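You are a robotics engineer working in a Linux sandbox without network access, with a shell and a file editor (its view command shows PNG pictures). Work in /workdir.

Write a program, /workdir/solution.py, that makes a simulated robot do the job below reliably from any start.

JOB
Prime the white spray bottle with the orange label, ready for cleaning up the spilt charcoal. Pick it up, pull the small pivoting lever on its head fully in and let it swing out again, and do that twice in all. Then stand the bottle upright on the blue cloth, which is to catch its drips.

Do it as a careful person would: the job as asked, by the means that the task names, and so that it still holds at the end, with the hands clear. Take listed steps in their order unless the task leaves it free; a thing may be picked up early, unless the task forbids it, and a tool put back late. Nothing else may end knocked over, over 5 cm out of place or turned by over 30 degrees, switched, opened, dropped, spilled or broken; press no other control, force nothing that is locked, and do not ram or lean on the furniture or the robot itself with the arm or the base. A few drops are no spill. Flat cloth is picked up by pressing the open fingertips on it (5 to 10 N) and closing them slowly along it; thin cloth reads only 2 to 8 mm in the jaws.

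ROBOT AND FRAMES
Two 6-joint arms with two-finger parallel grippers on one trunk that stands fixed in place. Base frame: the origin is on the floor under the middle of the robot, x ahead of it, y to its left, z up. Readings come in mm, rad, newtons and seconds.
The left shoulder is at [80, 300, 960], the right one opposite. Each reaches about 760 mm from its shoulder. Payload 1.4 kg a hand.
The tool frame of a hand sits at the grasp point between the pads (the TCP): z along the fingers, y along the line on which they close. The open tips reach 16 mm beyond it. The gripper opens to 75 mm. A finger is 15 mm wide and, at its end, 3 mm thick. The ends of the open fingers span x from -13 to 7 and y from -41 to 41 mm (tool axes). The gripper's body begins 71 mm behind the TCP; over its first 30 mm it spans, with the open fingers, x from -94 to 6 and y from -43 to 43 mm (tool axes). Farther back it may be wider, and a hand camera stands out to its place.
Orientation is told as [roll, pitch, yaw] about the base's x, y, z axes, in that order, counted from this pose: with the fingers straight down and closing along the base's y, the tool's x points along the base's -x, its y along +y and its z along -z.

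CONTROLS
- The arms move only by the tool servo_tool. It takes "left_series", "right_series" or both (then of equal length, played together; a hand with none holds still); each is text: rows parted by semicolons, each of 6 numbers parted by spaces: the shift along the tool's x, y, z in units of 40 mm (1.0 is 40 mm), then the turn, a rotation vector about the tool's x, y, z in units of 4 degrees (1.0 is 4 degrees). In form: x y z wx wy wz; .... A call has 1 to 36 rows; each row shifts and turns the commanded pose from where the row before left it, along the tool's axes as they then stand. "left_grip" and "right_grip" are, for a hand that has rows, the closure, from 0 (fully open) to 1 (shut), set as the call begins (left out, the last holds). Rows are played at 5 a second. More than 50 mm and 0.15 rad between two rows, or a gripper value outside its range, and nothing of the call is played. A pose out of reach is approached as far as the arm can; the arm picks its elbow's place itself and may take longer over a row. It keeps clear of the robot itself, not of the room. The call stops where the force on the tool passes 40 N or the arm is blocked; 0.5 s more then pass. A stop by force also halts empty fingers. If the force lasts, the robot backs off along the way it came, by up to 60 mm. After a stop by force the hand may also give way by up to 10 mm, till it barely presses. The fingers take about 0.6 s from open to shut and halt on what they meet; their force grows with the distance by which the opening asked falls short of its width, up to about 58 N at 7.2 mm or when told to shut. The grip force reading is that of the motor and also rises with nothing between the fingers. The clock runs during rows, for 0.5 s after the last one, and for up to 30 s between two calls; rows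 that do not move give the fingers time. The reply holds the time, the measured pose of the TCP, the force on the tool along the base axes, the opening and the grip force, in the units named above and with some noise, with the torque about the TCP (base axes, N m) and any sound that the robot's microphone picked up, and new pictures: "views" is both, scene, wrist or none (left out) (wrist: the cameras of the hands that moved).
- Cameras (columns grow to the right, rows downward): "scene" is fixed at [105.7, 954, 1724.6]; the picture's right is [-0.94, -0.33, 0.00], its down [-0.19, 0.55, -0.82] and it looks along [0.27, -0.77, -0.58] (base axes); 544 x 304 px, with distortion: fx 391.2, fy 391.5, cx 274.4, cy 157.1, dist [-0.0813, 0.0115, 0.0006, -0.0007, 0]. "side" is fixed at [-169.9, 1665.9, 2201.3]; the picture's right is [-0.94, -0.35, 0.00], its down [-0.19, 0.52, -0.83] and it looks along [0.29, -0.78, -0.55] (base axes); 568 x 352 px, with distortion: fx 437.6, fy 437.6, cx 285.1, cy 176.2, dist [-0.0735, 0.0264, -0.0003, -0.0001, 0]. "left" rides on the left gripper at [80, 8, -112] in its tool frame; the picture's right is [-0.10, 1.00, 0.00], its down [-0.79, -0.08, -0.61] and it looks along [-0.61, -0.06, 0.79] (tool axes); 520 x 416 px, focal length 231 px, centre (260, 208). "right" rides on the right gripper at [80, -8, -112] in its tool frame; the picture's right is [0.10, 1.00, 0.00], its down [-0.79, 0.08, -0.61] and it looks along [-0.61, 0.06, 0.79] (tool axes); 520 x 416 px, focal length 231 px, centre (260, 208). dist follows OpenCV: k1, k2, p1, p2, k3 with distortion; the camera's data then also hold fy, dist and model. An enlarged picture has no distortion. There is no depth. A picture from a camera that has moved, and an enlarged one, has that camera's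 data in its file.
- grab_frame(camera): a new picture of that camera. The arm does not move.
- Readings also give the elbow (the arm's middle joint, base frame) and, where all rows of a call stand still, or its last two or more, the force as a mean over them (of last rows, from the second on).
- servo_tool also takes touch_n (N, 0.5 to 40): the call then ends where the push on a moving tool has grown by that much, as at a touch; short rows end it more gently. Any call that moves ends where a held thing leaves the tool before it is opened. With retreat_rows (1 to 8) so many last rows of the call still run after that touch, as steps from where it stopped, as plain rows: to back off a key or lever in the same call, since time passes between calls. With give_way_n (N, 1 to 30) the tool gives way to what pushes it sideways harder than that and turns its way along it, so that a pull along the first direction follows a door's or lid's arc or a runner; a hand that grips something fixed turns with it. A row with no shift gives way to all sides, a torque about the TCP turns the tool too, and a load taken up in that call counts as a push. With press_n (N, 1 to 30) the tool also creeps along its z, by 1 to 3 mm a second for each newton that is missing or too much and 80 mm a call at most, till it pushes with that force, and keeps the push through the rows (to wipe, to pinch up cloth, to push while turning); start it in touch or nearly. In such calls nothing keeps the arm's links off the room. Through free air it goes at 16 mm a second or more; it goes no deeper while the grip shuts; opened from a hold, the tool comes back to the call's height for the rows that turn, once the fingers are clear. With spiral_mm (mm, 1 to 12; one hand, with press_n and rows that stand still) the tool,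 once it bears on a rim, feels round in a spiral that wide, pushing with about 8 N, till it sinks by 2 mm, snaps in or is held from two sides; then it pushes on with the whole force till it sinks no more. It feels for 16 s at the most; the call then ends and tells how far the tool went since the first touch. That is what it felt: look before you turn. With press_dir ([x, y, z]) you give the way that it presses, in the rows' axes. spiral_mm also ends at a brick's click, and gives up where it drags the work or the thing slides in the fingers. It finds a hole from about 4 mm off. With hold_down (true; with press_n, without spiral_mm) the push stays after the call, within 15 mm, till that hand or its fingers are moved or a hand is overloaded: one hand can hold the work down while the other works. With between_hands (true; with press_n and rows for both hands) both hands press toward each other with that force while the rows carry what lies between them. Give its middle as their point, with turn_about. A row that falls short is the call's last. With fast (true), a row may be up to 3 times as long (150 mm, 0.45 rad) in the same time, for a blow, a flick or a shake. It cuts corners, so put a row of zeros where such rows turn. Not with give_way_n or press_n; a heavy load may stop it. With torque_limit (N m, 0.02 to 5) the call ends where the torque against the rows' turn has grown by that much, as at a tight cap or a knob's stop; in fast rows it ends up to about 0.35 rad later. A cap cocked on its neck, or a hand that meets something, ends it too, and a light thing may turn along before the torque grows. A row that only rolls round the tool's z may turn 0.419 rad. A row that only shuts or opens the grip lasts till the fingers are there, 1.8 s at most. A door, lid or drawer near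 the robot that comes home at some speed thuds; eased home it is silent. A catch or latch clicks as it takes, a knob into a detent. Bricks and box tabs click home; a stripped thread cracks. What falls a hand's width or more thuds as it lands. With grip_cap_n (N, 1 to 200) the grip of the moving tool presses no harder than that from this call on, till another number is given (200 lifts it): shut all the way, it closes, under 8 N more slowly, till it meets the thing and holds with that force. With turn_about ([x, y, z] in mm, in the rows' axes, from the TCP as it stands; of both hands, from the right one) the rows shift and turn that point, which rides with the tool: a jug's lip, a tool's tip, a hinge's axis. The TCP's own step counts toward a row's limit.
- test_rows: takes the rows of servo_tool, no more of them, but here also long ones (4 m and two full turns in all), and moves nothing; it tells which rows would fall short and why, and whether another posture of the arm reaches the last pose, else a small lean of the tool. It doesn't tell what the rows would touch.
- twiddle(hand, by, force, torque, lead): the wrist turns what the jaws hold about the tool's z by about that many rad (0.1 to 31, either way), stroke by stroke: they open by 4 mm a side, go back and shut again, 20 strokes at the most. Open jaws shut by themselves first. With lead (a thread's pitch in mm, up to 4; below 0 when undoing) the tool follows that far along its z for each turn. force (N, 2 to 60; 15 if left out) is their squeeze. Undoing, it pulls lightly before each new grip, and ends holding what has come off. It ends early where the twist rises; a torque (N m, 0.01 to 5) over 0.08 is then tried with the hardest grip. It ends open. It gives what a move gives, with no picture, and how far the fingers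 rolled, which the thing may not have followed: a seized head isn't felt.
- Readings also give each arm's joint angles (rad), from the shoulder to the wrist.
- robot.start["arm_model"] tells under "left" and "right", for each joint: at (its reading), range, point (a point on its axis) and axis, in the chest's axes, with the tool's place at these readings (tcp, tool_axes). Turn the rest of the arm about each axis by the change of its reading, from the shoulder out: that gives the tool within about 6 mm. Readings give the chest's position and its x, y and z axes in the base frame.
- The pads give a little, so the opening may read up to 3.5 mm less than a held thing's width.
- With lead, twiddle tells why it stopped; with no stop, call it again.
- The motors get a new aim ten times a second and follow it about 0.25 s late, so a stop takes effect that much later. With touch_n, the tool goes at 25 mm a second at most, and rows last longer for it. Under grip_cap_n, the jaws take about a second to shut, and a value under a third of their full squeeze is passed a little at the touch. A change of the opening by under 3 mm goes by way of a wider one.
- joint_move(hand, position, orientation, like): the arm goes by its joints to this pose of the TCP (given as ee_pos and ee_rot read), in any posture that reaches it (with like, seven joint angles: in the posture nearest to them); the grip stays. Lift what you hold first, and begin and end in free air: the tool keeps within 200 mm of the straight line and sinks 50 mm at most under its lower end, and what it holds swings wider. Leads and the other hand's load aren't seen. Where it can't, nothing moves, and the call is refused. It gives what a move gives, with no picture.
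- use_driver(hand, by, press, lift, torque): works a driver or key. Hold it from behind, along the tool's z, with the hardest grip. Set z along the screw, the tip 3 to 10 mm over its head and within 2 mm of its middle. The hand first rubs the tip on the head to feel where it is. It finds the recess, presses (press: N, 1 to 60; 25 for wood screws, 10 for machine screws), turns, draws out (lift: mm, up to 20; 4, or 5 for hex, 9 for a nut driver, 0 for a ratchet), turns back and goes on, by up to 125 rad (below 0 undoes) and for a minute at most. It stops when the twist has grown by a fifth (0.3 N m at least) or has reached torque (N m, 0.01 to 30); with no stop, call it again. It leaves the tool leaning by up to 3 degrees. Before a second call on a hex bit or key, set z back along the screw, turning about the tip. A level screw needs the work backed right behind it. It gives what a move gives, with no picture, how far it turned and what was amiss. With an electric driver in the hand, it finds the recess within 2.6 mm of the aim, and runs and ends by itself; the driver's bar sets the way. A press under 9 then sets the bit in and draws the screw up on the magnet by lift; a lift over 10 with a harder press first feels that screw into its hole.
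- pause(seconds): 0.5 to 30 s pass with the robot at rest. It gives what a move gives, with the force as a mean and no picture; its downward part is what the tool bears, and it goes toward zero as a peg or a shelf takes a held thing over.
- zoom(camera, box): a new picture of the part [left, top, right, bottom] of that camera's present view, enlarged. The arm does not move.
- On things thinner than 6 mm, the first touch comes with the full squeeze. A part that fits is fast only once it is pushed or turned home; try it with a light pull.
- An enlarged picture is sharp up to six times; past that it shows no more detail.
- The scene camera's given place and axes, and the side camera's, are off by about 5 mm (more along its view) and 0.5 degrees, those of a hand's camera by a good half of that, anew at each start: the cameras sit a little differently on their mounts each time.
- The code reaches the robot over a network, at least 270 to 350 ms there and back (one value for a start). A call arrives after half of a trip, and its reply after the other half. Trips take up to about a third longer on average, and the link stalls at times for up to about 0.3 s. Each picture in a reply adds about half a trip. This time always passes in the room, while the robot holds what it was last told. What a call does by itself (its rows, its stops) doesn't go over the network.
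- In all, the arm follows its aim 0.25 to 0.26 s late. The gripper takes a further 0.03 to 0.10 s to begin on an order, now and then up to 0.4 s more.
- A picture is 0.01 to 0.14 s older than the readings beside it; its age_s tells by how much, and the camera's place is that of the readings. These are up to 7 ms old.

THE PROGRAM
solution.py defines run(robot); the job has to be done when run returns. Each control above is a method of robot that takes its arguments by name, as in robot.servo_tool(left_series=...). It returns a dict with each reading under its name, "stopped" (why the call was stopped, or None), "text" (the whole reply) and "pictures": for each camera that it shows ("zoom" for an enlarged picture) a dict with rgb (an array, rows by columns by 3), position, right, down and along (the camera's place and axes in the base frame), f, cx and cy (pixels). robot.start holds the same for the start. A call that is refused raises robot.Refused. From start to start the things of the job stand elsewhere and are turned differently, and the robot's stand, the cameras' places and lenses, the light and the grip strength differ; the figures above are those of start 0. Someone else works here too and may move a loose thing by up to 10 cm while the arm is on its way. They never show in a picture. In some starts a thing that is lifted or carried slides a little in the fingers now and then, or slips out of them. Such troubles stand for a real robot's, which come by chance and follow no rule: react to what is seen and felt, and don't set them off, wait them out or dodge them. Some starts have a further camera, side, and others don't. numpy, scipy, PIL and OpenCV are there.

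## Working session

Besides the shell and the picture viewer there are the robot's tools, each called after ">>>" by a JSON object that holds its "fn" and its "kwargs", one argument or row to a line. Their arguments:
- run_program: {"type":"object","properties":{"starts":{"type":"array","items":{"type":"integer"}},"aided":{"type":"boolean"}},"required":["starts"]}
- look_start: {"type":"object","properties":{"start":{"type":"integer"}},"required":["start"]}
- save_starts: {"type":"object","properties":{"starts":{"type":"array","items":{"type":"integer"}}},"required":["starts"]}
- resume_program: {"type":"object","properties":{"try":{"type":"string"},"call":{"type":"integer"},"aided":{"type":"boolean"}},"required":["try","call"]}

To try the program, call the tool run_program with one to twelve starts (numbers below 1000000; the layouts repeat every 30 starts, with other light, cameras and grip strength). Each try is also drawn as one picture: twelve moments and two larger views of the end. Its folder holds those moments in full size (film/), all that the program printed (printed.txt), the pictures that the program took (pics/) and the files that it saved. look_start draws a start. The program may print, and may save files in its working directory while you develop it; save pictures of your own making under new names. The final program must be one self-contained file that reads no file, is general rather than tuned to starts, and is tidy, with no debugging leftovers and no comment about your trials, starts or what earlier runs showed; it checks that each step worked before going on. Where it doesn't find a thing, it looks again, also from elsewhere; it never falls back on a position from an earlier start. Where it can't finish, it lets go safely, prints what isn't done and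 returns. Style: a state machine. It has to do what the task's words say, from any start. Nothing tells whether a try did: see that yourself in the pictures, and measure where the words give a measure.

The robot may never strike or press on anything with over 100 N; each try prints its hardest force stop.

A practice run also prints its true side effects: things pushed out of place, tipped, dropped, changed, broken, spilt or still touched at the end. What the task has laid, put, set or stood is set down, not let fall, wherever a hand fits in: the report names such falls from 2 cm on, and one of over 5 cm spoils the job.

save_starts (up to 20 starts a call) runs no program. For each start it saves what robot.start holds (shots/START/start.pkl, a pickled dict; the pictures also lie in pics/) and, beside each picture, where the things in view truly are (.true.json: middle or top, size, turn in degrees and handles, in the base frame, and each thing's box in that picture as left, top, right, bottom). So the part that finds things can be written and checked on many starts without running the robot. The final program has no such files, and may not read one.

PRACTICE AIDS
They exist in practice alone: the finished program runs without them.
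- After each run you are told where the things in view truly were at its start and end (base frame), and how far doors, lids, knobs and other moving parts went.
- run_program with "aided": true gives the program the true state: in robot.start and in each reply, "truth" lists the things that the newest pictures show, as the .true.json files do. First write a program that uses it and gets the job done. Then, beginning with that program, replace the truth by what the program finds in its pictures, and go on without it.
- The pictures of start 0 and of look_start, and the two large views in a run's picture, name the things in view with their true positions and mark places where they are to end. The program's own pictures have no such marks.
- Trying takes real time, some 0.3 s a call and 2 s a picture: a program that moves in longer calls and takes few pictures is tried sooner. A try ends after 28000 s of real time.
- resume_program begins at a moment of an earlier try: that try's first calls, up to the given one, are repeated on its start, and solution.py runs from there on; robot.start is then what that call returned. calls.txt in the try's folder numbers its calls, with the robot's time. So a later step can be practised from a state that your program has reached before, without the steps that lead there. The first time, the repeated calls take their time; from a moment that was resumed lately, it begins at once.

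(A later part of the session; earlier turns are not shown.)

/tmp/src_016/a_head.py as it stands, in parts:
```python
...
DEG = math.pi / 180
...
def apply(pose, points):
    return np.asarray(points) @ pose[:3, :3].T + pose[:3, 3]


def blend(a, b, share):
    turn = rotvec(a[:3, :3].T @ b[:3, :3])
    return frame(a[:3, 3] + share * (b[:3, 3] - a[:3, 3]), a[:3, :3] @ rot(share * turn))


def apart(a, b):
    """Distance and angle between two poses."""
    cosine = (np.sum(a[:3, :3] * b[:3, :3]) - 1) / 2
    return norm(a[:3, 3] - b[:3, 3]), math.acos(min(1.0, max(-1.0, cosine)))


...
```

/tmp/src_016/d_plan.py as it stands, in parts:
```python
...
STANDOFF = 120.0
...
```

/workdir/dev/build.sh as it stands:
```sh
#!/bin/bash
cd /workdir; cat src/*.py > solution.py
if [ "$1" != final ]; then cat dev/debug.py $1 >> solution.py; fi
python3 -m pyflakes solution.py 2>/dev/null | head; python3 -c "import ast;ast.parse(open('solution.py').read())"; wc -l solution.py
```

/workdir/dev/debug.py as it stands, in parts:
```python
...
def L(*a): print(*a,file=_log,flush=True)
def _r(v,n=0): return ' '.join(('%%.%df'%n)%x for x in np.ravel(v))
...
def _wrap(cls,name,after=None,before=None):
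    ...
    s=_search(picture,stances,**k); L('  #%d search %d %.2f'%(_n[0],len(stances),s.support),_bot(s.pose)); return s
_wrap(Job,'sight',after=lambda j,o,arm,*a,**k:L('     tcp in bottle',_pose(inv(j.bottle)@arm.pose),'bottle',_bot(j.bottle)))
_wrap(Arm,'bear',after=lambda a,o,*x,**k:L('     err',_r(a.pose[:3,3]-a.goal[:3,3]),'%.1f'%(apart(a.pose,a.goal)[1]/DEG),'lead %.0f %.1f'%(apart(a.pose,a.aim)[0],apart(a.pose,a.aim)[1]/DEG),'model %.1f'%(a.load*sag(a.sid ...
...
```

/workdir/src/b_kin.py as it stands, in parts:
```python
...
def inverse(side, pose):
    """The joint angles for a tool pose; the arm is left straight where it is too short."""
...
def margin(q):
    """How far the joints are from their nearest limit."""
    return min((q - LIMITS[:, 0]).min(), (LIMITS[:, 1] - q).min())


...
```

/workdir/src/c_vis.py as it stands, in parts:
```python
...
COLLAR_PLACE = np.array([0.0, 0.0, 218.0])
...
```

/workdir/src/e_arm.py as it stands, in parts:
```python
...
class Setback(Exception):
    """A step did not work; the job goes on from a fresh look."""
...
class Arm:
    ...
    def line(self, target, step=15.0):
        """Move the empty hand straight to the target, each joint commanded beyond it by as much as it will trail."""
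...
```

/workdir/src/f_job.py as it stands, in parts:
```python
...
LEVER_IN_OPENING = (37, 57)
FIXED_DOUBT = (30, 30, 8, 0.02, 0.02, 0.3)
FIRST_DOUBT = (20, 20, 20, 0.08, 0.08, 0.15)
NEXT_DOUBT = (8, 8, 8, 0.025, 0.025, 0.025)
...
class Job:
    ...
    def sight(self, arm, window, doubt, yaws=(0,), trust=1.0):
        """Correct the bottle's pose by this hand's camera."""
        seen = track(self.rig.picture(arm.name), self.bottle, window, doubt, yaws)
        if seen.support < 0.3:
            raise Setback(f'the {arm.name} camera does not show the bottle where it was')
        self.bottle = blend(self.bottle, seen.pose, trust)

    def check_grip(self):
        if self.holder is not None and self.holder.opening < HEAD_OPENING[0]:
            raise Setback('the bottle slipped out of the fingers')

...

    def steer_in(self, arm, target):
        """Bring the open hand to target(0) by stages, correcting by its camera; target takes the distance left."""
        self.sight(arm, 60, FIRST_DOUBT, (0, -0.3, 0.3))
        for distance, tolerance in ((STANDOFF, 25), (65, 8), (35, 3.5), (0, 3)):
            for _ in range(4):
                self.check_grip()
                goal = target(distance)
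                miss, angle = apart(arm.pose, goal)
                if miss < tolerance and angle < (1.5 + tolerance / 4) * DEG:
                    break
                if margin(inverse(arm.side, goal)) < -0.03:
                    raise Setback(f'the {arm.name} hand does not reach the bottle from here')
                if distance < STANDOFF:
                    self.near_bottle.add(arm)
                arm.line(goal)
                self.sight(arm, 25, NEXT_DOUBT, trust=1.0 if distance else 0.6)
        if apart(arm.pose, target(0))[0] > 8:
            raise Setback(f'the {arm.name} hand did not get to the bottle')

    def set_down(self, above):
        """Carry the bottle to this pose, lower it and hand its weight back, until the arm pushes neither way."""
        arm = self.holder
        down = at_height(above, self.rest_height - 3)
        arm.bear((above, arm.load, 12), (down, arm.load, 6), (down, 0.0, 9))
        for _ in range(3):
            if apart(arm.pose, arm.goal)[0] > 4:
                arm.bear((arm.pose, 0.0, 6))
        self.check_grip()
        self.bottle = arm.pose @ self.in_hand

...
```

```bash
cd /workdir && python3 - <<'EOF'
def sub(f,a,b,n=1):
    s=open(f).read(); assert s.count(a)>=1,(f,a); assert n!=1 or s.count(a)==1,(f,a,s.count(a)); open(f,'w').write(s.replace(a,b))
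F='src/f_job.py'
s=open(F).read()
a=s.index('    def steer_in('); b=s.index('    def set_down(')
s=s[:a]+'''    def steer_in(self, arm, target):
        """Bring the open hand to target(0) by stages; target gives its pose for the distance that is left."""
        self.sight(arm, 60, FIRST_DOUBT, (0, -0.3, 0.3))
        self.steer_to(arm, target, STANDOFF, 25)
        self.steer_to(arm, target, 65, 8)
        for _ in range(3):
            if self.steer_to(arm, target, 35, 3.5) and self.steer_to(arm, target, 0, 3):
                return
        raise Setback(f'the {arm.name} hand did not get to the bottle')

    def steer_to(self, arm, target, distance, tolerance):
        """Correct the hand by its camera until it stands at this stage. Tells whether it does."""
        for _ in range(4):
            self.check_grip()
            goal = target(distance)
            miss, angle = apart(arm.pose, goal)
            if miss < tolerance and angle < (1.5 + tolerance / 4) * DEG:
                return True
            if margin(inverse(arm.side, goal)) < -0.03:
                raise Setback(f'the {arm.name} hand does not reach the bottle from here')
            if distance < STANDOFF:
                self.near_bottle.add(arm)
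            arm.line(goal)
            shift = self.sight(arm, 25, NEXT_DOUBT, trust=1.0 if distance else 0.6)
            if not distance and shift > PUSHED:
                return False
        return apart(arm.pose, target(distance))[0] < 2 * tolerance

'''+s[b:]
open(F,'w').write(s)
sub(F,'''        """Correct the bottle's pose by this hand's camera."""''','''        """Correct the bottle's pose by this hand's camera. Tells how far its collar was from where it was thought."""''')
sub(F,'''        self.bottle = blend(self.bottle, seen.pose, trust)
''','''        shift = norm(apply(seen.pose, COLLAR_PLACE) - apply(self.bottle, COLLAR_PLACE))
        self.bottle = blend(self.bottle, seen.pose, trust)
        return shift
''')
sub(F,'''FIXED_DOUBT = (30, 30, 8, 0.02, 0.02, 0.3)
''','''PUSHED = 12.0
''')
sub('dev/debug.py',"_wrap(Job,'sight',","_wrap(Rig,'__init__',after=lambda r,o,*a:L('offsets',[_r(x.camera_offset,1) for x in r.arms.values()]))\n_wrap(Job,'sight',")
EOF
dev/build.sh
```

```text
1196 solution.py
```

>>> {"fn": "run_program", "kwargs": {
  "starts": [62,80,65,70,71,74,75,78,84,85],
  "aided": true
}}

```text
start 62: the program crashed; ended at 15 s after 7 calls; force stops 0; side effects: none; picture: runs/017_start62/film.png
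truly, at the start (base frame, mm): spray bottle middle [550.0, -242.0, 1045.0], turned -167.0 degrees; spray bottle trigger middle [586.0, -234.0, 1135.0], turned to -0.0 degrees (shut 0.0, open 20.0); face cloth middle [672.0, 128.0, 913.0], its own corners [[541.0, 249.0, 913.0], [549.0, 6.0, 914.0], [795.0, 13.0, 913.0], [787.0, 255.0, 914.0]], 100% lying open; pill box's Monday lid middle [522.0, 496.0, 784.0], turned to -0.0 degrees (shut 0.0, open 125.0); pill box's Tuesday lid middle [548.0, 495.0, 784.0], turned to -0.0 degrees (shut 0.0, open 125.0); pill box's Wednesday lid middle [574.0, 493.0, 784.0], turned to -0.0 degrees (shut 0.0, open 125.0); pill box's Thursday lid middle [600.0, 491.0, 784.0], turned to -0.0 degrees (shut 0.0, open 125.0); pill box middle [600.0, 492.0, 771.0], turned -4.0 degrees; pill box's Friday lid middle [626.0, 489.0, 784.0], turned to -0.0 degrees (shut 0.0, open 125.0); pill box's Saturday lid middle [652.0, 487.0, 784.0], turned to -0.0 degrees (shut 0.0, open 125.0); pill box's Sunday lid middle [678.0, 486.0, 784.0], turned to -0.0 degrees (shut 0.0, open 125.0); kitchen scale tare button middle [550.0, 631.0, 779.0], slid to -0.0 (shut 0.0, open 2.0); top sink unit drawer middle [726.0, 52.0, 779.0], slid to 0.0 (shut 0.0, open 475.0)
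truly, at the end (base frame, mm): spray bottle middle [550.0, -242.0, 1045.0], turned -167.0 degrees; spray bottle trigger middle [586.0, -234.0, 1135.0], turned to -0.0 degrees (shut 0.0, open 20.0); face cloth middle [672.0, 128.0, 913.0], its own corners [[541.0, 249.0, 913.0], [549.0, 6.0, 914.0], [795.0, 13.0, 913.0], [787.0, 255.0, 914.0]], 100% lying open
truly, parts that move: spray bottle trigger turns from 0 (shut) to 20 (open) degrees: -0 at the start, -0 to -0 on the way, -0 at the end; pill box's Monday lid turns from 0 (shut) to 125 (open) degrees: -0 at the start, -0 to -0 on the way, -0 at the end; pill box's Tuesday lid turns from 0 (shut) to 125 (open) degrees: -0 at the start, -0 to -0 on the way, -0 at the end; pill box's Wednesday lid turns from 0 (shut) to 125 (open) degrees: -0 at the start, -0 to -0 on the way, -0 at the end; pill box's Thursday lid turns from 0 (shut) to 125 (open) degrees: -0 at the start, -0 to -0 on the way, -0 at the end; pill box's Friday lid turns from 0 (shut) to 125 (open) degrees: -0 at the start, -0 to -0 on the way, -0 at the end; pill box's Saturday lid turns from 0 (shut) to 125 (open) degrees: -0 at the start, -0 to -0 on the way, -0 at the end; pill box's Sunday lid turns from 0 (shut) to 125 (open) degrees: -0 at the start, -0 to -0 on the way, -0 at the end
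Traceback (most recent call last):
  File "solution.py", line 1196, in run
    Job(_Spy(robot)).run()
    ~~~~~~~~~~~~~~~~~~~~^^
  File "solution.py", line 881, in run
    state = getattr(self, state.name.lower())()
  File "solution.py", line 1172, in new
    try: out=old(self,*a,**k)
             ~~~^^^^^^^^^^^^^
  File "solution.py", line 923, in pick
    self.make_room(self.other(arm), balls(arm.side, inverse(arm.side, self.bottle @ grip)))
    ~~~~~~~~~~~~~~^^^^^^^^^^^^^^^^^^^^^^^^^^^^^^^^^^^^^^^^^^^^^^^^^^^^^^^^^^^^^^^^^^^^^^^^^
  File "solution.py", line 1087, in make_room
    self.send(arm, aside(arm.side) if crowded else home(arm.side))
    ~~~~~~~~~^^^^^^^^^^^^^^^^^^^^^^^^^^^^^^^^^^^^^^^^^^^^^^^^^^^^^
  File "solution.py", line 1077, in send
    if effort(arm.pose, pose) > 40:
              ^^^^^^^^
  File "solution.py", line 772, in pose
    roll, pitch, yaw = self.rig.readings[self.name + '_ee_rot']
                       ~~~~~~~~~~~~~~~~~^^^^^^^^^^^^^^^^^^^^^^^
KeyError: 'left_ee_rot'

start 80: the program crashed; ended at 15 s after 7 calls; force stops 0; side effects: none; picture: runs/017_start80/film.png
truly, at the start (base frame, mm): spray bottle middle [502.0, -191.0, 1045.0], turned -1.0 degrees; spray bottle trigger middle [466.0, -190.0, 1135.0], turned to -0.0 degrees (shut 0.0, open 20.0); face cloth middle [622.0, 178.0, 913.0], its own corners [[491.0, 299.0, 913.0], [499.0, 56.0, 914.0], [745.0, 63.0, 913.0], [737.0, 305.0, 914.0]], 100% lying open; pill box's Monday lid middle [472.0, 546.0, 784.0], turned to -0.0 degrees (shut 0.0, open 125.0); pill box's Tuesday lid middle [498.0, 545.0, 784.0], turned to -0.0 degrees (shut 0.0, open 125.0); pill box's Wednesday lid middle [524.0, 543.0, 784.0], turned to -0.0 degrees (shut 0.0, open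 125.0); pill box's Thursday lid middle [550.0, 541.0, 784.0], turned to -0.0 degrees (shut 0.0, open 125.0); pill box middle [550.0, 542.0, 771.0], turned -4.0 degrees; pill box's Friday lid middle [576.0, 539.0, 784.0], turned to -0.0 degrees (shut 0.0, open 125.0); pill box's Saturday lid middle [602.0, 537.0, 784.0], turned to -0.0 degrees (shut 0.0, open 125.0); pill box's Sunday lid middle [628.0, 536.0, 784.0], turned to -0.0 degrees (shut 0.0, open 125.0); top sink unit drawer middle [676.0, 102.0, 779.0], slid to 0.0 (shut 0.0, open 475.0); kitchen scale tare button middle [500.0, 681.0, 779.0], slid to -0.0 (shut 0.0, open 2.0)
truly, at the end (base frame, mm): spray bottle middle [502.0, -191.0, 1045.0], turned -1.0 degrees; spray bottle trigger middle [466.0, -190.0, 1135.0], turned to -0.0 degrees (shut 0.0, open 20.0); face cloth middle [622.0, 178.0, 913.0], its own corners [[491.0, 299.0, 913.0], [499.0, 56.0, 914.0], [745.0, 63.0, 913.0], [737.0, 305.0, 914.0]], 100% lying open
truly, parts that move: spray bottle trigger turns from 0 (shut) to 20 (open) degrees: -0 at the start, -0 to -0 on the way, -0 at the end; pill box's Monday lid turns from 0 (shut) to 125 (open) degrees: -0 at the start, -0 to -0 on the way, -0 at the end; pill box's Tuesday lid turns from 0 (shut) to 125 (open) degrees: -0 at the start, -0 to -0 on the way, -0 at the end; pill box's Wednesday lid turns from 0 (shut) to 125 (open) degrees: -0 at the start, -0 to -0 on the way, -0 at the end; pill box's Thursday lid turns from 0 (shut) to 125 (open) degrees: -0 at the start, -0 to -0 on the way, -0 at the end; pill box's Friday lid turns from 0 (shut) to 125 (open) degrees: -0 at the start, -0 to -0 on the way, -0 at the end; pill box's Saturday lid turns from 0 (shut) to 125 (open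) degrees: -0 at the start, -0 to -0 on the way, -0 at the end; pill box's Sunday lid turns from 0 (shut) to 125 (open) degrees: -0 at the start, -0 to -0 on the way, -0 at the end
Traceback (most recent call last):
  File "solution.py", line 1196, in run
    Job(_Spy(robot)).run()
    ~~~~~~~~~~~~~~~~~~~~^^
  File "solution.py", line 881, in run
    state = getattr(self, state.name.lower())()
  File "solution.py", line 1172, in new
    try: out=old(self,*a,**k)
             ~~~^^^^^^^^^^^^^
  File "solution.py", line 923, in pick
    self.make_room(self.other(arm), balls(arm.side, inverse(arm.side, self.bottle @ grip)))
    ~~~~~~~~~~~~~~^^^^^^^^^^^^^^^^^^^^^^^^^^^^^^^^^^^^^^^^^^^^^^^^^^^^^^^^^^^^^^^^^^^^^^^^^
  File "solution.py", line 1087, in make_room
    self.send(arm, aside(arm.side) if crowded else home(arm.side))
    ~~~~~~~~~^^^^^^^^^^^^^^^^^^^^^^^^^^^^^^^^^^^^^^^^^^^^^^^^^^^^^
  File "solution.py", line 1077, in send
    if effort(arm.pose, pose) > 40:
              ^^^^^^^^
  File "solution.py", line 772, in pose
    roll, pitch, yaw = self.rig.readings[self.name + '_ee_rot']
                       ~~~~~~~~~~~~~~~~~^^^^^^^^^^^^^^^^^^^^^^^
KeyError: 'left_ee_rot'

start 65: the program crashed; ended at 15 s after 7 calls; force stops 0; side effects: none; picture: runs/017_start65/film.png
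truly, at the start (base frame, mm): spray bottle middle [539.0, -223.0, 1045.0], turned -174.0 degrees; spray bottle trigger middle [576.0, -219.0, 1135.0], turned to -0.0 degrees (shut 0.0, open 20.0); face cloth middle [672.0, 128.0, 913.0], its own corners [[541.0, 249.0, 913.0], [549.0, 6.0, 914.0], [795.0, 13.0, 913.0], [787.0, 255.0, 914.0]], 100% lying open; pill box's Monday lid middle [522.0, 496.0, 784.0], turned to -0.0 degrees (shut 0.0, open 125.0); pill box's Tuesday lid middle [548.0, 495.0, 784.0], turned to -0.0 degrees (shut 0.0, open 125.0); pill box's Wednesday lid middle [574.0, 493.0, 784.0], turned to -0.0 degrees (shut 0.0, open 125.0); pill box's Thursday lid middle [600.0, 491.0, 784.0], turned to -0.0 degrees (shut 0.0, open 125.0); pill box middle [600.0, 492.0, 771.0], turned -4.0 degrees; pill box's Friday lid middle [626.0, 489.0, 784.0], turned to -0.0 degrees (shut 0.0, open 125.0); pill box's Saturday lid middle [652.0, 487.0, 784.0], turned to -0.0 degrees (shut 0.0, open 125.0); pill box's Sunday lid middle [678.0, 486.0, 784.0], turned to -0.0 degrees (shut 0.0, open 125.0); top sink unit drawer middle [726.0, 52.0, 779.0], slid to 0.0 (shut 0.0, open 475.0)
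truly, at the end (base frame, mm): spray bottle middle [539.0, -223.0, 1045.0], turned -174.0 degrees; spray bottle trigger middle [576.0, -219.0, 1135.0], turned to -0.0 degrees (shut 0.0, open 20.0); face cloth middle [672.0, 128.0, 913.0], its own corners [[541.0, 249.0, 913.0], [549.0, 6.0, 914.0], [795.0, 13.0, 913.0], [787.0, 255.0, 914.0]], 100% lying open
truly, parts that move: spray bottle trigger turns from 0 (shut) to 20 (open) degrees: -0 at the start, -0 to -0 on the way, -0 at the end; pill box's Monday lid turns from 0 (shut) to 125 (open) degrees: -0 at the start, -0 to -0 on the way, -0 at the end; pill box's Tuesday lid turns from 0 (shut) to 125 (open) degrees: -0 at the start, -0 to -0 on the way, -0 at the end; pill box's Wednesday lid turns from 0 (shut) to 125 (open) degrees: -0 at the start, -0 to -0 on the way, -0 at the end; pill box's Thursday lid turns from 0 (shut) to 125 (open) degrees: -0 at the start, -0 to -0 on the way, -0 at the end; pill box's Friday lid turns from 0 (shut) to 125 (open) degrees: -0 at the start, -0 to -0 on the way, -0 at the end; pill box's Saturday lid turns from 0 (shut) to 125 (open) degrees: -0 at the start, -0 to -0 on the way, -0 at the end; pill box's Sunday lid turns from 0 (shut) to 125 (open) degrees: -0 at the start, -0 to -0 on the way, -0 at the end
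Traceback (most recent call last):
  File "solution.py", line 1196, in run
    Job(_Spy(robot)).run()
    ~~~~~~~~~~~~~~~~~~~~^^
  File "solution.py", line 881, in run
    state = getattr(self, state.name.lower())()
  File "solution.py", line 1172, in new
    try: out=old(self,*a,**k)
             ~~~^^^^^^^^^^^^^
  File "solution.py", line 923, in pick
    self.make_room(self.other(arm), balls(arm.side, inverse(arm.side, self.bottle @ grip)))
    ~~~~~~~~~~~~~~^^^^^^^^^^^^^^^^^^^^^^^^^^^^^^^^^^^^^^^^^^^^^^^^^^^^^^^^^^^^^^^^^^^^^^^^^
  File "solution.py", line 1087, in make_room
    self.send(arm, aside(arm.side) if crowded else home(arm.side))
    ~~~~~~~~~^^^^^^^^^^^^^^^^^^^^^^^^^^^^^^^^^^^^^^^^^^^^^^^^^^^^^
  File "solution.py", line 1077, in send
    if effort(arm.pose, pose) > 40:
              ^^^^^^^^
  File "solution.py", line 772, in pose
    roll, pitch, yaw = self.rig.readings[self.name + '_ee_rot']
                       ~~~~~~~~~~~~~~~~~^^^^^^^^^^^^^^^^^^^^^^^
KeyError: 'left_ee_rot'

start 70: the program crashed; ended at 14 s after 7 calls; force stops 0; side effects: none; picture: runs/017_start70/film.png
truly, at the start (base frame, mm): spray bottle middle [575.0, -208.0, 1045.0], turned 29.0 degrees; spray bottle trigger middle [543.0, -226.0, 1135.0], turned to -0.0 degrees (shut 0.0, open 20.0); face cloth middle [572.0, 128.0, 913.0], its own corners [[441.0, 249.0, 913.0], [449.0, 6.0, 914.0], [695.0, 13.0, 913.0], [687.0, 255.0, 914.0]], 100% lying open; pill box's Monday lid middle [422.0, 496.0, 784.0], turned to -0.0 degrees (shut 0.0, open 125.0); pill box's Tuesday lid middle [448.0, 495.0, 784.0], turned to -0.0 degrees (shut 0.0, open 125.0); pill box's Wednesday lid middle [474.0, 493.0, 784.0], turned to -0.0 degrees (shut 0.0, open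 125.0); pill box's Thursday lid middle [500.0, 491.0, 784.0], turned to -0.0 degrees (shut 0.0, open 125.0); pill box middle [500.0, 492.0, 771.0], turned -4.0 degrees; pill box's Friday lid middle [526.0, 489.0, 784.0], turned to -0.0 degrees (shut 0.0, open 125.0); pill box's Saturday lid middle [552.0, 487.0, 784.0], turned to -0.0 degrees (shut 0.0, open 125.0); pill box's Sunday lid middle [578.0, 486.0, 784.0], turned to -0.0 degrees (shut 0.0, open 125.0); top sink unit drawer middle [626.0, 52.0, 779.0], slid to 0.0 (shut 0.0, open 475.0)
truly, at the end (base frame, mm): spray bottle middle [575.0, -208.0, 1045.0], turned 29.0 degrees; spray bottle trigger middle [543.0, -226.0, 1135.0], turned to -0.0 degrees (shut 0.0, open 20.0); face cloth middle [572.0, 128.0, 913.0], its own corners [[441.0, 249.0, 913.0], [449.0, 6.0, 914.0], [695.0, 13.0, 913.0], [687.0, 255.0, 914.0]], 100% lying open; pill box's Monday lid middle [422.0, 496.0, 784.0], turned to -0.0 degrees (shut 0.0, open 125.0); pill box's Tuesday lid middle [448.0, 495.0, 784.0], turned to -0.0 degrees (shut 0.0, open 125.0); pill box's Wednesday lid middle [474.0, 493.0, 784.0], turned to -0.0 degrees (shut 0.0, open 125.0); pill box's Thursday lid middle [500.0, 491.0, 784.0], turned to -0.0 degrees (shut 0.0, open 125.0)
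truly, parts that move: spray bottle trigger turns from 0 (shut) to 20 (open) degrees: -0 at the start, -0 to -0 on the way, -0 at the end; pill box's Monday lid turns from 0 (shut) to 125 (open) degrees: -0 at the start, -0 to -0 on the way, -0 at the end; pill box's Tuesday lid turns from 0 (shut) to 125 (open) degrees: -0 at the start, -0 to -0 on the way, -0 at the end; pill box's Wednesday lid turns from 0 (shut) to 125 (open) degrees: -0 at the start, -0 to -0 on the way, -0 at the end; pill box's Thursday lid turns from 0 (shut) to 125 (open) degrees: -0 at the start, -0 to -0 on the way, -0 at the end; pill box's Friday lid turns from 0 (shut) to 125 (open) degrees: -0 at the start, -0 to -0 on the way, -0 at the end; pill box's Saturday lid turns from 0 (shut) to 125 (open) degrees: -0 at the start, -0 to -0 on the way, -0 at the end; pill box's Sunday lid turns from 0 (shut) to 125 (open) degrees: -0 at the start, -0 to -0 on the way, -0 at the end
Traceback (most recent call last):
  File "solution.py", line 1196, in run
    Job(_Spy(robot)).run()
    ~~~~~~~~~~~~~~~~~~~~^^
  File "solution.py", line 881, in run
    state = getattr(self, state.name.lower())()
  File "solution.py", line 1172, in new
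    try: out=old(self,*a,**k)
             ~~~^^^^^^^^^^^^^
  File "solution.py", line 923, in pick
    self.make_room(self.other(arm), balls(arm.side, inverse(arm.side, self.bottle @ grip)))
    ~~~~~~~~~~~~~~^^^^^^^^^^^^^^^^^^^^^^^^^^^^^^^^^^^^^^^^^^^^^^^^^^^^^^^^^^^^^^^^^^^^^^^^^
  File "solution.py", line 1087, in make_room
    self.send(arm, aside(arm.side) if crowded else home(arm.side))
    ~~~~~~~~~^^^^^^^^^^^^^^^^^^^^^^^^^^^^^^^^^^^^^^^^^^^^^^^^^^^^^
  File "solution.py", line 1077, in send
    if effort(arm.pose, pose) > 40:
              ^^^^^^^^
  File "solution.py", line 772, in pose
    roll, pitch, yaw = self.rig.readings[self.name + '_ee_rot']
                       ~~~~~~~~~~~~~~~~~^^^^^^^^^^^^^^^^^^^^^^^
KeyError: 'left_ee_rot'

start 71: the program crashed; ended at 15 s after 7 calls; force stops 0; side effects: none; picture: runs/017_start71/film.png
truly, at the start (base frame, mm): spray bottle middle [538.0, -137.0, 1045.0], turned -6.0 degrees; spray bottle trigger middle [501.0, -133.0, 1135.0], turned to -0.0 degrees (shut 0.0, open 20.0); face cloth middle [572.0, 78.0, 913.0], its own corners [[441.0, 199.0, 913.0], [449.0, -44.0, 914.0], [695.0, -37.0, 913.0], [687.0, 205.0, 914.0]], 100% lying open; pill box's Monday lid middle [422.0, 446.0, 784.0], turned to -0.0 degrees (shut 0.0, open 125.0); pill box's Tuesday lid middle [448.0, 445.0, 784.0], turned to -0.0 degrees (shut 0.0, open 125.0); pill box's Wednesday lid middle [474.0, 443.0, 784.0], turned to -0.0 degrees (shut 0.0, open 125.0); pill box's Thursday lid middle [500.0, 441.0, 784.0], turned to -0.0 degrees (shut 0.0, open 125.0); pill box middle [500.0, 442.0, 771.0], turned -4.0 degrees; pill box's Friday lid middle [526.0, 439.0, 784.0], turned to -0.0 degrees (shut 0.0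, open 125.0); pill box's Saturday lid middle [552.0, 437.0, 784.0], turned to -0.0 degrees (shut 0.0, open 125.0); pill box's Sunday lid middle [578.0, 436.0, 784.0], turned to -0.0 degrees (shut 0.0, open 125.0); kitchen scale tare button middle [450.0, 581.0, 779.0], slid to -0.0 (shut 0.0, open 2.0); kitchen scale middle [540.0, 630.0, 769.0], turned -94.0 degrees; top sink unit drawer middle [626.0, 2.0, 779.0], slid to 0.0 (shut 0.0, open 475.0)
truly, at the end (base frame, mm): spray bottle middle [538.0, -137.0, 1045.0], turned -6.0 degrees; spray bottle trigger middle [501.0, -133.0, 1135.0], turned to -0.0 degrees (shut 0.0, open 20.0); face cloth middle [572.0, 78.0, 913.0], its own corners [[441.0, 199.0, 913.0], [449.0, -44.0, 914.0], [695.0, -37.0, 913.0], [687.0, 205.0, 914.0]], 100% lying open; pill box's Monday lid middle [422.0, 446.0, 784.0], turned to -0.0 degrees (shut 0.0, open 125.0); pill box's Tuesday lid middle [448.0, 445.0, 784.0], turned to -0.0 degrees (shut 0.0, open 125.0); pill box's Wednesday lid middle [474.0, 443.0, 784.0], turned to -0.0 degrees (shut 0.0, open 125.0); pill box's Thursday lid middle [500.0, 441.0, 784.0], turned to -0.0 degrees (shut 0.0, open 125.0); pill box's Friday lid middle [526.0, 439.0, 784.0], turned to -0.0 degrees (shut 0.0, open 125.0); pill box middle [500.0, 442.0, 771.0], turned -4.0 degrees; pill box's Saturday lid middle [552.0, 437.0, 784.0], turned to -0.0 degrees (shut 0.0, open 125.0)
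truly, parts that move: spray bottle trigger turns from 0 (shut) to 20 (open) degrees: -0 at the start, -0 to -0 on the way, -0 at the end; pill box's Monday lid turns from 0 (shut) to 125 (open) degrees: -0 at the start, -0 to -0 on the way, -0 at the end; pill box's Tuesday lid turns from 0 (shut) to 125 (open) degrees: -0 at the start, -0 to -0 on the way, -0 at the end; pill box's Wednesday lid turns from 0 (shut) to 125 (open) degrees: -0 at the start, -0 to -0 on the way, -0 at the end; pill box's Thursday lid turns from 0 (shut) to 125 (open) degrees: -0 at the start, -0 to -0 on the way, -0 at the end; pill box's Friday lid turns from 0 (shut) to 125 (open) degrees: -0 at the start, -0 to -0 on the way, -0 at the end; pill box's Saturday lid turns from 0 (shut) to 125 (open) degrees: -0 at the start, -0 to -0 on the way, -0 at the end; pill box's Sunday lid turns from 0 (shut) to 125 (open) degrees: -0 at the start, -0 to -0 on the way, -0 at the end
Traceback (most recent call last):
  File "solution.py", line 1196, in run
    Job(_Spy(robot)).run()
    ~~~~~~~~~~~~~~~~~~~~^^
  File "solution.py", line 881, in run
    state = getattr(self, state.name.lower())()
  File "solution.py", line 1172, in new
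    try: out=old(self,*a,**k)
             ~~~^^^^^^^^^^^^^
  File "solution.py", line 923, in pick
    self.make_room(self.other(arm), balls(arm.side, inverse(arm.side, self.bottle @ grip)))
    ~~~~~~~~~~~~~~^^^^^^^^^^^^^^^^^^^^^^^^^^^^^^^^^^^^^^^^^^^^^^^^^^^^^^^^^^^^^^^^^^^^^^^^^
  File "solution.py", line 1087, in make_room
    self.send(arm, aside(arm.side) if crowded else home(arm.side))
    ~~~~~~~~~^^^^^^^^^^^^^^^^^^^^^^^^^^^^^^^^^^^^^^^^^^^^^^^^^^^^^
  File "solution.py", line 1077, in send
    if effort(arm.pose, pose) > 40:
              ^^^^^^^^
  File "solution.py", line 772, in pose
    roll, pitch, yaw = self.rig.readings[self.name + '_ee_rot']
                       ~~~~~~~~~~~~~~~~~^^^^^^^^^^^^^^^^^^^^^^^
KeyError: 'left_ee_rot'

start 74: the program crashed; ended at 14 s after 7 calls; force stops 0; side effects: none; picture: runs/017_start74/film.png
truly, at the start (base frame, mm): spray bottle middle [640.0, -114.0, 1045.0], turned -1.0 degrees; spray bottle trigger middle [603.0, -113.0, 1135.0], turned to -0.0 degrees (shut 0.0, open 20.0); face cloth middle [522.0, 128.0, 913.0], its own corners [[391.0, 249.0, 913.0], [399.0, 6.0, 914.0], [645.0, 13.0, 913.0], [637.0, 255.0, 914.0]], 100% lying open; pill box's Monday lid middle [372.0, 496.0, 784.0], turned to -0.0 degrees (shut 0.0, open 125.0); pill box's Tuesday lid middle [398.0, 495.0, 784.0], turned to -0.0 degrees (shut 0.0, open 125.0); pill box's Wednesday lid middle [424.0, 493.0, 784.0], turned to -0.0 degrees (shut 0.0, open 125.0); pill box's Thursday lid middle [450.0, 491.0, 784.0], turned to -0.0 degrees (shut 0.0, open 125.0); pill box's Friday lid middle [476.0, 489.0, 784.0], turned to -0.0 degrees (shut 0.0, open 125.0); pill box middle [450.0, 492.0, 771.0], turned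 -4.0 degrees; pill box's Saturday lid middle [502.0, 487.0, 784.0], turned to -0.0 degrees (shut 0.0, open 125.0); kitchen scale tare button middle [400.0, 631.0, 779.0], slid to -0.0 (shut 0.0, open 2.0); top sink unit drawer middle [576.0, 52.0, 779.0], slid to 0.0 (shut 0.0, open 475.0)
truly, at the end (base frame, mm): spray bottle middle [640.0, -114.0, 1045.0], turned -1.0 degrees; spray bottle trigger middle [603.0, -113.0, 1135.0], turned to -0.0 degrees (shut 0.0, open 20.0); face cloth middle [522.0, 128.0, 913.0], its own corners [[391.0, 249.0, 913.0], [399.0, 6.0, 914.0], [645.0, 13.0, 913.0], [637.0, 255.0, 914.0]], 100% lying open; pill box's Monday lid middle [372.0, 496.0, 784.0], turned to -0.0 degrees (shut 0.0, open 125.0); pill box's Tuesday lid middle [398.0, 495.0, 784.0], turned to -0.0 degrees (shut 0.0, open 125.0); pill box's Wednesday lid middle [424.0, 493.0, 784.0], turned to -0.0 degrees (shut 0.0, open 125.0); pill box's Thursday lid middle [450.0, 491.0, 784.0], turned to -0.0 degrees (shut 0.0, open 125.0); pill box's Friday lid middle [476.0, 489.0, 784.0], turned to -0.0 degrees (shut 0.0, open 125.0); pill box middle [450.0, 492.0, 771.0], turned -4.0 degrees; pill box's Saturday lid middle [502.0, 487.0, 784.0], turned to -0.0 degrees (shut 0.0, open 125.0)
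truly, parts that move: spray bottle trigger turns from 0 (shut) to 20 (open) degrees: -0 at the start, -0 to -0 on the way, -0 at the end; pill box's Monday lid turns from 0 (shut) to 125 (open) degrees: -0 at the start, -0 to -0 on the way, -0 at the end; pill box's Tuesday lid turns from 0 (shut) to 125 (open) degrees: -0 at the start, -0 to -0 on the way, -0 at the end; pill box's Wednesday lid turns from 0 (shut) to 125 (open) degrees: -0 at the start, -0 to -0 on the way, -0 at the end; pill box's Thursday lid turns from 0 (shut) to 125 (open) degrees: -0 at the start, -0 to -0 on the way, -0 at the end; pill box's Friday lid turns from 0 (shut) to 125 (open) degrees: -0 at the start, -0 to -0 on the way, -0 at the end; pill box's Saturday lid turns from 0 (shut) to 125 (open) degrees: -0 at the start, -0 to -0 on the way, -0 at the end; kitchen scale tare button slides from 0 (shut) to 2 (open) mm: -0 at the start, -0 to -0 on the way, -0 at the end
Traceback (most recent call last):
  File "solution.py", line 1196, in run
    Job(_Spy(robot)).run()
    ~~~~~~~~~~~~~~~~~~~~^^
  File "solution.py", line 881, in run
    state = getattr(self, state.name.lower())()
  File "solution.py", line 1172, in new
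    try: out=old(self,*a,**k)
             ~~~^^^^^^^^^^^^^
  File "solution.py", line 923, in pick
    self.make_room(self.other(arm), balls(arm.side, inverse(arm.side, self.bottle @ grip)))
    ~~~~~~~~~~~~~~^^^^^^^^^^^^^^^^^^^^^^^^^^^^^^^^^^^^^^^^^^^^^^^^^^^^^^^^^^^^^^^^^^^^^^^^^
  File "solution.py", line 1087, in make_room
    self.send(arm, aside(arm.side) if crowded else home(arm.side))
    ~~~~~~~~~^^^^^^^^^^^^^^^^^^^^^^^^^^^^^^^^^^^^^^^^^^^^^^^^^^^^^
  File "solution.py", line 1077, in send
    if effort(arm.pose, pose) > 40:
              ^^^^^^^^
  File "solution.py", line 772, in pose
    roll, pitch, yaw = self.rig.readings[self.name + '_ee_rot']
                       ~~~~~~~~~~~~~~~~~^^^^^^^^^^^^^^^^^^^^^^^
KeyError: 'left_ee_rot'

start 75: the program crashed; ended at 15 s after 7 calls; force stops 0; side effects: none; picture: runs/017_start75/film.png
truly, at the start (base frame, mm): spray bottle middle [553.0, -285.0, 1045.0], turned -29.0 degrees; spray bottle trigger middle [521.0, -267.0, 1135.0], turned to -0.0 degrees (shut 0.0, open 20.0); face cloth middle [572.0, 78.0, 913.0], its own corners [[441.0, 199.0, 913.0], [449.0, -44.0, 914.0], [695.0, -37.0, 913.0], [687.0, 205.0, 914.0]], 100% lying open; pill box's Monday lid middle [422.0, 446.0, 784.0], turned to -0.0 degrees (shut 0.0, open 125.0); pill box's Tuesday lid middle [448.0, 445.0, 784.0], turned to -0.0 degrees (shut 0.0, open 125.0); pill box middle [500.0, 442.0, 771.0], turned -4.0 degrees; kitchen scale tare button middle [450.0, 581.0, 779.0], slid to -0.0 (shut 0.0, open 2.0); kitchen scale middle [540.0, 630.0, 769.0], turned -94.0 degrees
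truly, at the end (base frame, mm): spray bottle middle [553.0, -285.0, 1045.0], turned -29.0 degrees; spray bottle trigger middle [521.0, -267.0, 1135.0], turned to -0.0 degrees (shut 0.0, open 20.0); face cloth middle [572.0, 78.0, 913.0], its own corners [[441.0, 199.0, 913.0], [449.0, -44.0, 914.0], [695.0, -37.0, 913.0], [687.0, 205.0, 914.0]], 100% lying open; pill box's Monday lid middle [422.0, 446.0, 784.0], turned to -0.0 degrees (shut 0.0, open 125.0); pill box's Tuesday lid middle [448.0, 445.0, 784.0], turned to -0.0 degrees (shut 0.0, open 125.0); pill box middle [500.0, 442.0, 771.0], turned -4.0 degrees
truly, parts that move: spray bottle trigger turns from 0 (shut) to 20 (open) degrees: -0 at the start, -0 to -0 on the way, -0 at the end; pill box's Monday lid turns from 0 (shut) to 125 (open) degrees: -0 at the start, -0 to -0 on the way, -0 at the end; pill box's Tuesday lid turns from 0 (shut) to 125 (open) degrees: -0 at the start, -0 to -0 on the way, -0 at the end; kitchen scale tare button slides from 0 (shut) to 2 (open) mm: -0 at the start, -0 to -0 on the way, -0 at the end
Traceback (most recent call last):
  File "solution.py", line 1196, in run
    Job(_Spy(robot)).run()
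    ~~~~~~~~~~~~~~~~~~~~^^
  File "solution.py", line 881, in run
    state = getattr(self, state.name.lower())()
  File "solution.py", line 1172, in new
    try: out=old(self,*a,**k)
             ~~~^^^^^^^^^^^^^
  File "solution.py", line 923, in pick
    self.make_room(self.other(arm), balls(arm.side, inverse(arm.side, self.bottle @ grip)))
    ~~~~~~~~~~~~~~^^^^^^^^^^^^^^^^^^^^^^^^^^^^^^^^^^^^^^^^^^^^^^^^^^^^^^^^^^^^^^^^^^^^^^^^^
  File "solution.py", line 1087, in make_room
    self.send(arm, aside(arm.side) if crowded else home(arm.side))
    ~~~~~~~~~^^^^^^^^^^^^^^^^^^^^^^^^^^^^^^^^^^^^^^^^^^^^^^^^^^^^^
  File "solution.py", line 1077, in send
    if effort(arm.pose, pose) > 40:
              ^^^^^^^^
  File "solution.py", line 772, in pose
    roll, pitch, yaw = self.rig.readings[self.name + '_ee_rot']
                       ~~~~~~~~~~~~~~~~~^^^^^^^^^^^^^^^^^^^^^^^
KeyError: 'left_ee_rot'

start 78: the program crashed; ended at 13 s after 7 calls; force stops 0; side effects: none; picture: runs/017_start78/film.png
truly, at the start (base frame, mm): spray bottle middle [502.0, -53.0, 1045.0], turned -175.0 degrees; spray bottle trigger middle [539.0, -50.0, 1135.0], turned to -0.0 degrees (shut 0.0, open 20.0); face cloth middle [522.0, 178.0, 913.0], its own corners [[391.0, 299.0, 913.0], [399.0, 56.0, 914.0], [645.0, 63.0, 913.0], [637.0, 305.0, 914.0]], 100% lying open; pill box's Monday lid middle [372.0, 546.0, 784.0], turned to -0.0 degrees (shut 0.0, open 125.0); pill box's Tuesday lid middle [398.0, 545.0, 784.0], turned to -0.0 degrees (shut 0.0, open 125.0); pill box's Wednesday lid middle [424.0, 543.0, 784.0], turned to -0.0 degrees (shut 0.0, open 125.0); pill box's Thursday lid middle [450.0, 541.0, 784.0], turned to -0.0 degrees (shut 0.0, open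 125.0); pill box's Friday lid middle [476.0, 539.0, 784.0], turned to -0.0 degrees (shut 0.0, open 125.0); pill box middle [450.0, 542.0, 771.0], turned -4.0 degrees; pill box's Saturday lid middle [502.0, 537.0, 784.0], turned to -0.0 degrees (shut 0.0, open 125.0); pill box's Sunday lid middle [528.0, 536.0, 784.0], turned to -0.0 degrees (shut 0.0, open 125.0); top sink unit drawer middle [576.0, 102.0, 779.0], slid to 0.0 (shut 0.0, open 475.0)
truly, at the end (base frame, mm): spray bottle middle [502.0, -53.0, 1045.0], turned -175.0 degrees; spray bottle trigger middle [539.0, -50.0, 1135.0], turned to -0.0 degrees (shut 0.0, open 20.0); face cloth middle [522.0, 178.0, 913.0], its own corners [[391.0, 299.0, 913.0], [399.0, 56.0, 914.0], [645.0, 63.0, 913.0], [637.0, 305.0, 914.0]], 100% lying open; pill box's Monday lid middle [372.0, 546.0, 784.0], turned to -0.0 degrees (shut 0.0, open 125.0); pill box's Tuesday lid middle [398.0, 545.0, 784.0], turned to -0.0 degrees (shut 0.0, open 125.0); pill box's Wednesday lid middle [424.0, 543.0, 784.0], turned to -0.0 degrees (shut 0.0, open 125.0); pill box's Thursday lid middle [450.0, 541.0, 784.0], turned to -0.0 degrees (shut 0.0, open 125.0); pill box's Friday lid middle [476.0, 539.0, 784.0], turned to -0.0 degrees (shut 0.0, open 125.0)
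truly, parts that move: spray bottle trigger turns from 0 (shut) to 20 (open) degrees: -0 at the start, -0 to -0 on the way, -0 at the end; pill box's Monday lid turns from 0 (shut) to 125 (open) degrees: -0 at the start, -0 to -0 on the way, -0 at the end; pill box's Tuesday lid turns from 0 (shut) to 125 (open) degrees: -0 at the start, -0 to -0 on the way, -0 at the end; pill box's Wednesday lid turns from 0 (shut) to 125 (open) degrees: -0 at the start, -0 to -0 on the way, -0 at the end; pill box's Thursday lid turns from 0 (shut) to 125 (open) degrees: -0 at the start, -0 to -0 on the way, -0 at the end; pill box's Friday lid turns from 0 (shut) to 125 (open) degrees: -0 at the start, -0 to -0 on the way, -0 at the end; pill box's Saturday lid turns from 0 (shut) to 125 (open) degrees: -0 at the start, -0 to -0 on the way, -0 at the end; pill box's Sunday lid turns from 0 (shut) to 125 (open) degrees: -0 at the start, -0 to -0 on the way, -0 at the end
Traceback (most recent call last):
  File "solution.py", line 1196, in run
    Job(_Spy(robot)).run()
    ~~~~~~~~~~~~~~~~~~~~^^
  File "solution.py", line 881, in run
    state = getattr(self, state.name.lower())()
  File "solution.py", line 1172, in new
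    try: out=old(self,*a,**k)
             ~~~^^^^^^^^^^^^^
  File "solution.py", line 923, in pick
    self.make_room(self.other(arm), balls(arm.side, inverse(arm.side, self.bottle @ grip)))
    ~~~~~~~~~~~~~~^^^^^^^^^^^^^^^^^^^^^^^^^^^^^^^^^^^^^^^^^^^^^^^^^^^^^^^^^^^^^^^^^^^^^^^^^
  File "solution.py", line 1087, in make_room
    self.send(arm, aside(arm.side) if crowded else home(arm.side))
    ~~~~~~~~~^^^^^^^^^^^^^^^^^^^^^^^^^^^^^^^^^^^^^^^^^^^^^^^^^^^^^
  File "solution.py", line 1077, in send
    if effort(arm.pose, pose) > 40:
              ^^^^^^^^
  File "solution.py", line 772, in pose
    roll, pitch, yaw = self.rig.readings[self.name + '_ee_rot']
                       ~~~~~~~~~~~~~~~~~^^^^^^^^^^^^^^^^^^^^^^^
KeyError: 'right_ee_rot'

start 84: the program crashed; ended at 13 s after 7 calls; force stops 0; side effects: none; picture: runs/017_start84/film.png
truly, at the start (base frame, mm): spray bottle middle [650.0, -94.0, 1045.0], turned 173.0 degrees; spray bottle trigger middle [687.0, -99.0, 1135.0], turned to -0.0 degrees (shut 0.0, open 20.0); face cloth middle [522.0, 178.0, 913.0], its own corners [[391.0, 299.0, 913.0], [399.0, 56.0, 914.0], [645.0, 63.0, 913.0], [637.0, 305.0, 914.0]], 100% lying open; pill box's Monday lid middle [372.0, 546.0, 784.0], turned to -0.0 degrees (shut 0.0, open 125.0); pill box's Tuesday lid middle [398.0, 545.0, 784.0], turned to -0.0 degrees (shut 0.0, open 125.0); pill box's Wednesday lid middle [424.0, 543.0, 784.0], turned to -0.0 degrees (shut 0.0, open 125.0); pill box's Thursday lid middle [450.0, 541.0, 784.0], turned to -0.0 degrees (shut 0.0, open 125.0); pill box's Friday lid middle [476.0, 539.0, 784.0], turned to -0.0 degrees (shut 0.0, open 125.0); pill box middle [450.0, 542.0, 771.0], turned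 -4.0 degrees; pill box's Saturday lid middle [502.0, 537.0, 784.0], turned to -0.0 degrees (shut 0.0, open 125.0); pill box's Sunday lid middle [528.0, 536.0, 784.0], turned to -0.0 degrees (shut 0.0, open 125.0); top sink unit drawer middle [576.0, 102.0, 779.0], slid to 0.0 (shut 0.0, open 475.0)
truly, at the end (base frame, mm): spray bottle middle [650.0, -94.0, 1045.0], turned 173.0 degrees; spray bottle trigger middle [687.0, -99.0, 1135.0], turned to -0.0 degrees (shut 0.0, open 20.0); face cloth middle [522.0, 178.0, 913.0], its own corners [[391.0, 299.0, 913.0], [399.0, 56.0, 914.0], [645.0, 63.0, 913.0], [637.0, 305.0, 914.0]], 100% lying open; pill box's Monday lid middle [372.0, 546.0, 784.0], turned to -0.0 degrees (shut 0.0, open 125.0)
truly, parts that move: spray bottle trigger turns from 0 (shut) to 20 (open) degrees: -0 at the start, -0 to -0 on the way, -0 at the end; pill box's Monday lid turns from 0 (shut) to 125 (open) degrees: -0 at the start, -0 to -0 on the way, -0 at the end; pill box's Tuesday lid turns from 0 (shut) to 125 (open) degrees: -0 at the start, -0 to -0 on the way, -0 at the end; pill box's Wednesday lid turns from 0 (shut) to 125 (open) degrees: -0 at the start, -0 to -0 on the way, -0 at the end; pill box's Thursday lid turns from 0 (shut) to 125 (open) degrees: -0 at the start, -0 to -0 on the way, -0 at the end; pill box's Friday lid turns from 0 (shut) to 125 (open) degrees: -0 at the start, -0 to -0 on the way, -0 at the end; pill box's Saturday lid turns from 0 (shut) to 125 (open) degrees: -0 at the start, -0 to -0 on the way, -0 at the end; pill box's Sunday lid turns from 0 (shut) to 125 (open) degrees: -0 at the start, -0 to -0 on the way, -0 at the end
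Traceback (most recent call last):
  File "solution.py", line 1196, in run
    Job(_Spy(robot)).run()
    ~~~~~~~~~~~~~~~~~~~~^^
  File "solution.py", line 881, in run
    state = getattr(self, state.name.lower())()
  File "solution.py", line 1172, in new
    try: out=old(self,*a,**k)
             ~~~^^^^^^^^^^^^^
  File "solution.py", line 923, in pick
    self.make_room(self.other(arm), balls(arm.side, inverse(arm.side, self.bottle @ grip)))
    ~~~~~~~~~~~~~~^^^^^^^^^^^^^^^^^^^^^^^^^^^^^^^^^^^^^^^^^^^^^^^^^^^^^^^^^^^^^^^^^^^^^^^^^
  File "solution.py", line 1087, in make_room
    self.send(arm, aside(arm.side) if crowded else home(arm.side))
    ~~~~~~~~~^^^^^^^^^^^^^^^^^^^^^^^^^^^^^^^^^^^^^^^^^^^^^^^^^^^^^
  File "solution.py", line 1077, in send
    if effort(arm.pose, pose) > 40:
              ^^^^^^^^
  File "solution.py", line 772, in pose
    roll, pitch, yaw = self.rig.readings[self.name + '_ee_rot']
                       ~~~~~~~~~~~~~~~~~^^^^^^^^^^^^^^^^^^^^^^^
KeyError: 'left_ee_rot'

start 85: the program crashed; ended at 16 s after 7 calls; force stops 0; side effects: none; picture: runs/017_start85/film.png
truly, at the start (base frame, mm): spray bottle middle [643.0, -144.0, 1045.0], turned 171.0 degrees; spray bottle trigger middle [680.0, -150.0, 1135.0], turned to -0.0 degrees (shut 0.0, open 20.0); face cloth middle [572.0, 78.0, 913.0], its own corners [[441.0, 199.0, 913.0], [449.0, -44.0, 914.0], [695.0, -37.0, 913.0], [687.0, 205.0, 914.0]], 100% lying open; pill box's Monday lid middle [422.0, 446.0, 784.0], turned to -0.0 degrees (shut 0.0, open 125.0); pill box's Tuesday lid middle [448.0, 445.0, 784.0], turned to -0.0 degrees (shut 0.0, open 125.0); pill box's Wednesday lid middle [474.0, 443.0, 784.0], turned to -0.0 degrees (shut 0.0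, open 125.0); pill box's Thursday lid middle [500.0, 441.0, 784.0], turned to -0.0 degrees (shut 0.0, open 125.0); pill box middle [500.0, 442.0, 771.0], turned -4.0 degrees; pill box's Friday lid middle [526.0, 439.0, 784.0], turned to -0.0 degrees (shut 0.0, open 125.0); pill box's Saturday lid middle [552.0, 437.0, 784.0], turned to -0.0 degrees (shut 0.0, open 125.0); pill box's Sunday lid middle [578.0, 436.0, 784.0], turned to -0.0 degrees (shut 0.0, open 125.0); kitchen scale tare button middle [450.0, 581.0, 779.0], slid to -0.0 (shut 0.0, open 2.0); kitchen scale middle [540.0, 630.0, 769.0], turned -94.0 degrees
truly, at the end (base frame, mm): spray bottle middle [643.0, -144.0, 1045.0], turned 171.0 degrees; spray bottle trigger middle [680.0, -150.0, 1135.0], turned to -0.0 degrees (shut 0.0, open 20.0); face cloth middle [572.0, 78.0, 913.0], its own corners [[441.0, 199.0, 913.0], [449.0, -44.0, 914.0], [695.0, -37.0, 913.0], [687.0, 205.0, 914.0]], 100% lying open; pill box's Monday lid middle [422.0, 446.0, 784.0], turned to -0.0 degrees (shut 0.0, open 125.0); pill box's Tuesday lid middle [448.0, 445.0, 784.0], turned to -0.0 degrees (shut 0.0, open 125.0); pill box's Wednesday lid middle [474.0, 443.0, 784.0], turned to -0.0 degrees (shut 0.0, open 125.0); pill box's Thursday lid middle [500.0, 441.0, 784.0], turned to -0.0 degrees (shut 0.0, open 125.0); pill box's Friday lid middle [526.0, 439.0, 784.0], turned to -0.0 degrees (shut 0.0, open 125.0); pill box middle [500.0, 442.0, 771.0], turned -4.0 degrees; pill box's Saturday lid middle [552.0, 437.0, 784.0], turned to -0.0 degrees (shut 0.0, open 125.0)
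truly, parts that move: spray bottle trigger turns from 0 (shut) to 20 (open) degrees: -0 at the start, -0 to -0 on the way, -0 at the end; pill box's Monday lid turns from 0 (shut) to 125 (open) degrees: -0 at the start, -0 to -0 on the way, -0 at the end; pill box's Tuesday lid turns from 0 (shut) to 125 (open) degrees: -0 at the start, -0 to -0 on the way, -0 at the end; pill box's Wednesday lid turns from 0 (shut) to 125 (open) degrees: -0 at the start, -0 to -0 on the way, -0 at the end; pill box's Thursday lid turns from 0 (shut) to 125 (open) degrees: -0 at the start, -0 to -0 on the way, -0 at the end; pill box's Friday lid turns from 0 (shut) to 125 (open) degrees: -0 at the start, -0 to -0 on the way, -0 at the end; pill box's Saturday lid turns from 0 (shut) to 125 (open) degrees: -0 at the start, -0 to -0 on the way, -0 at the end; pill box's Sunday lid turns from 0 (shut) to 125 (open) degrees: -0 at the start, -0 to -0 on the way, -0 at the end
Traceback (most recent call last):
  File "solution.py", line 1196, in run
    Job(_Spy(robot)).run()
    ~~~~~~~~~~~~~~~~~~~~^^
  File "solution.py", line 881, in run
    state = getattr(self, state.name.lower())()
  File "solution.py", line 1172, in new
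    try: out=old(self,*a,**k)
             ~~~^^^^^^^^^^^^^
  File "solution.py", line 923, in pick
    self.make_room(self.other(arm), balls(arm.side, inverse(arm.side, self.bottle @ grip)))
    ~~~~~~~~~~~~~~^^^^^^^^^^^^^^^^^^^^^^^^^^^^^^^^^^^^^^^^^^^^^^^^^^^^^^^^^^^^^^^^^^^^^^^^^
  File "solution.py", line 1087, in make_room
    self.send(arm, aside(arm.side) if crowded else home(arm.side))
    ~~~~~~~~~^^^^^^^^^^^^^^^^^^^^^^^^^^^^^^^^^^^^^^^^^^^^^^^^^^^^^
  File "solution.py", line 1077, in send
    if effort(arm.pose, pose) > 40:
              ^^^^^^^^
  File "solution.py", line 772, in pose
    roll, pitch, yaw = self.rig.readings[self.name + '_ee_rot']
                       ~~~~~~~~~~~~~~~~~^^^^^^^^^^^^^^^^^^^^^^^
KeyError: 'left_ee_rot'
```

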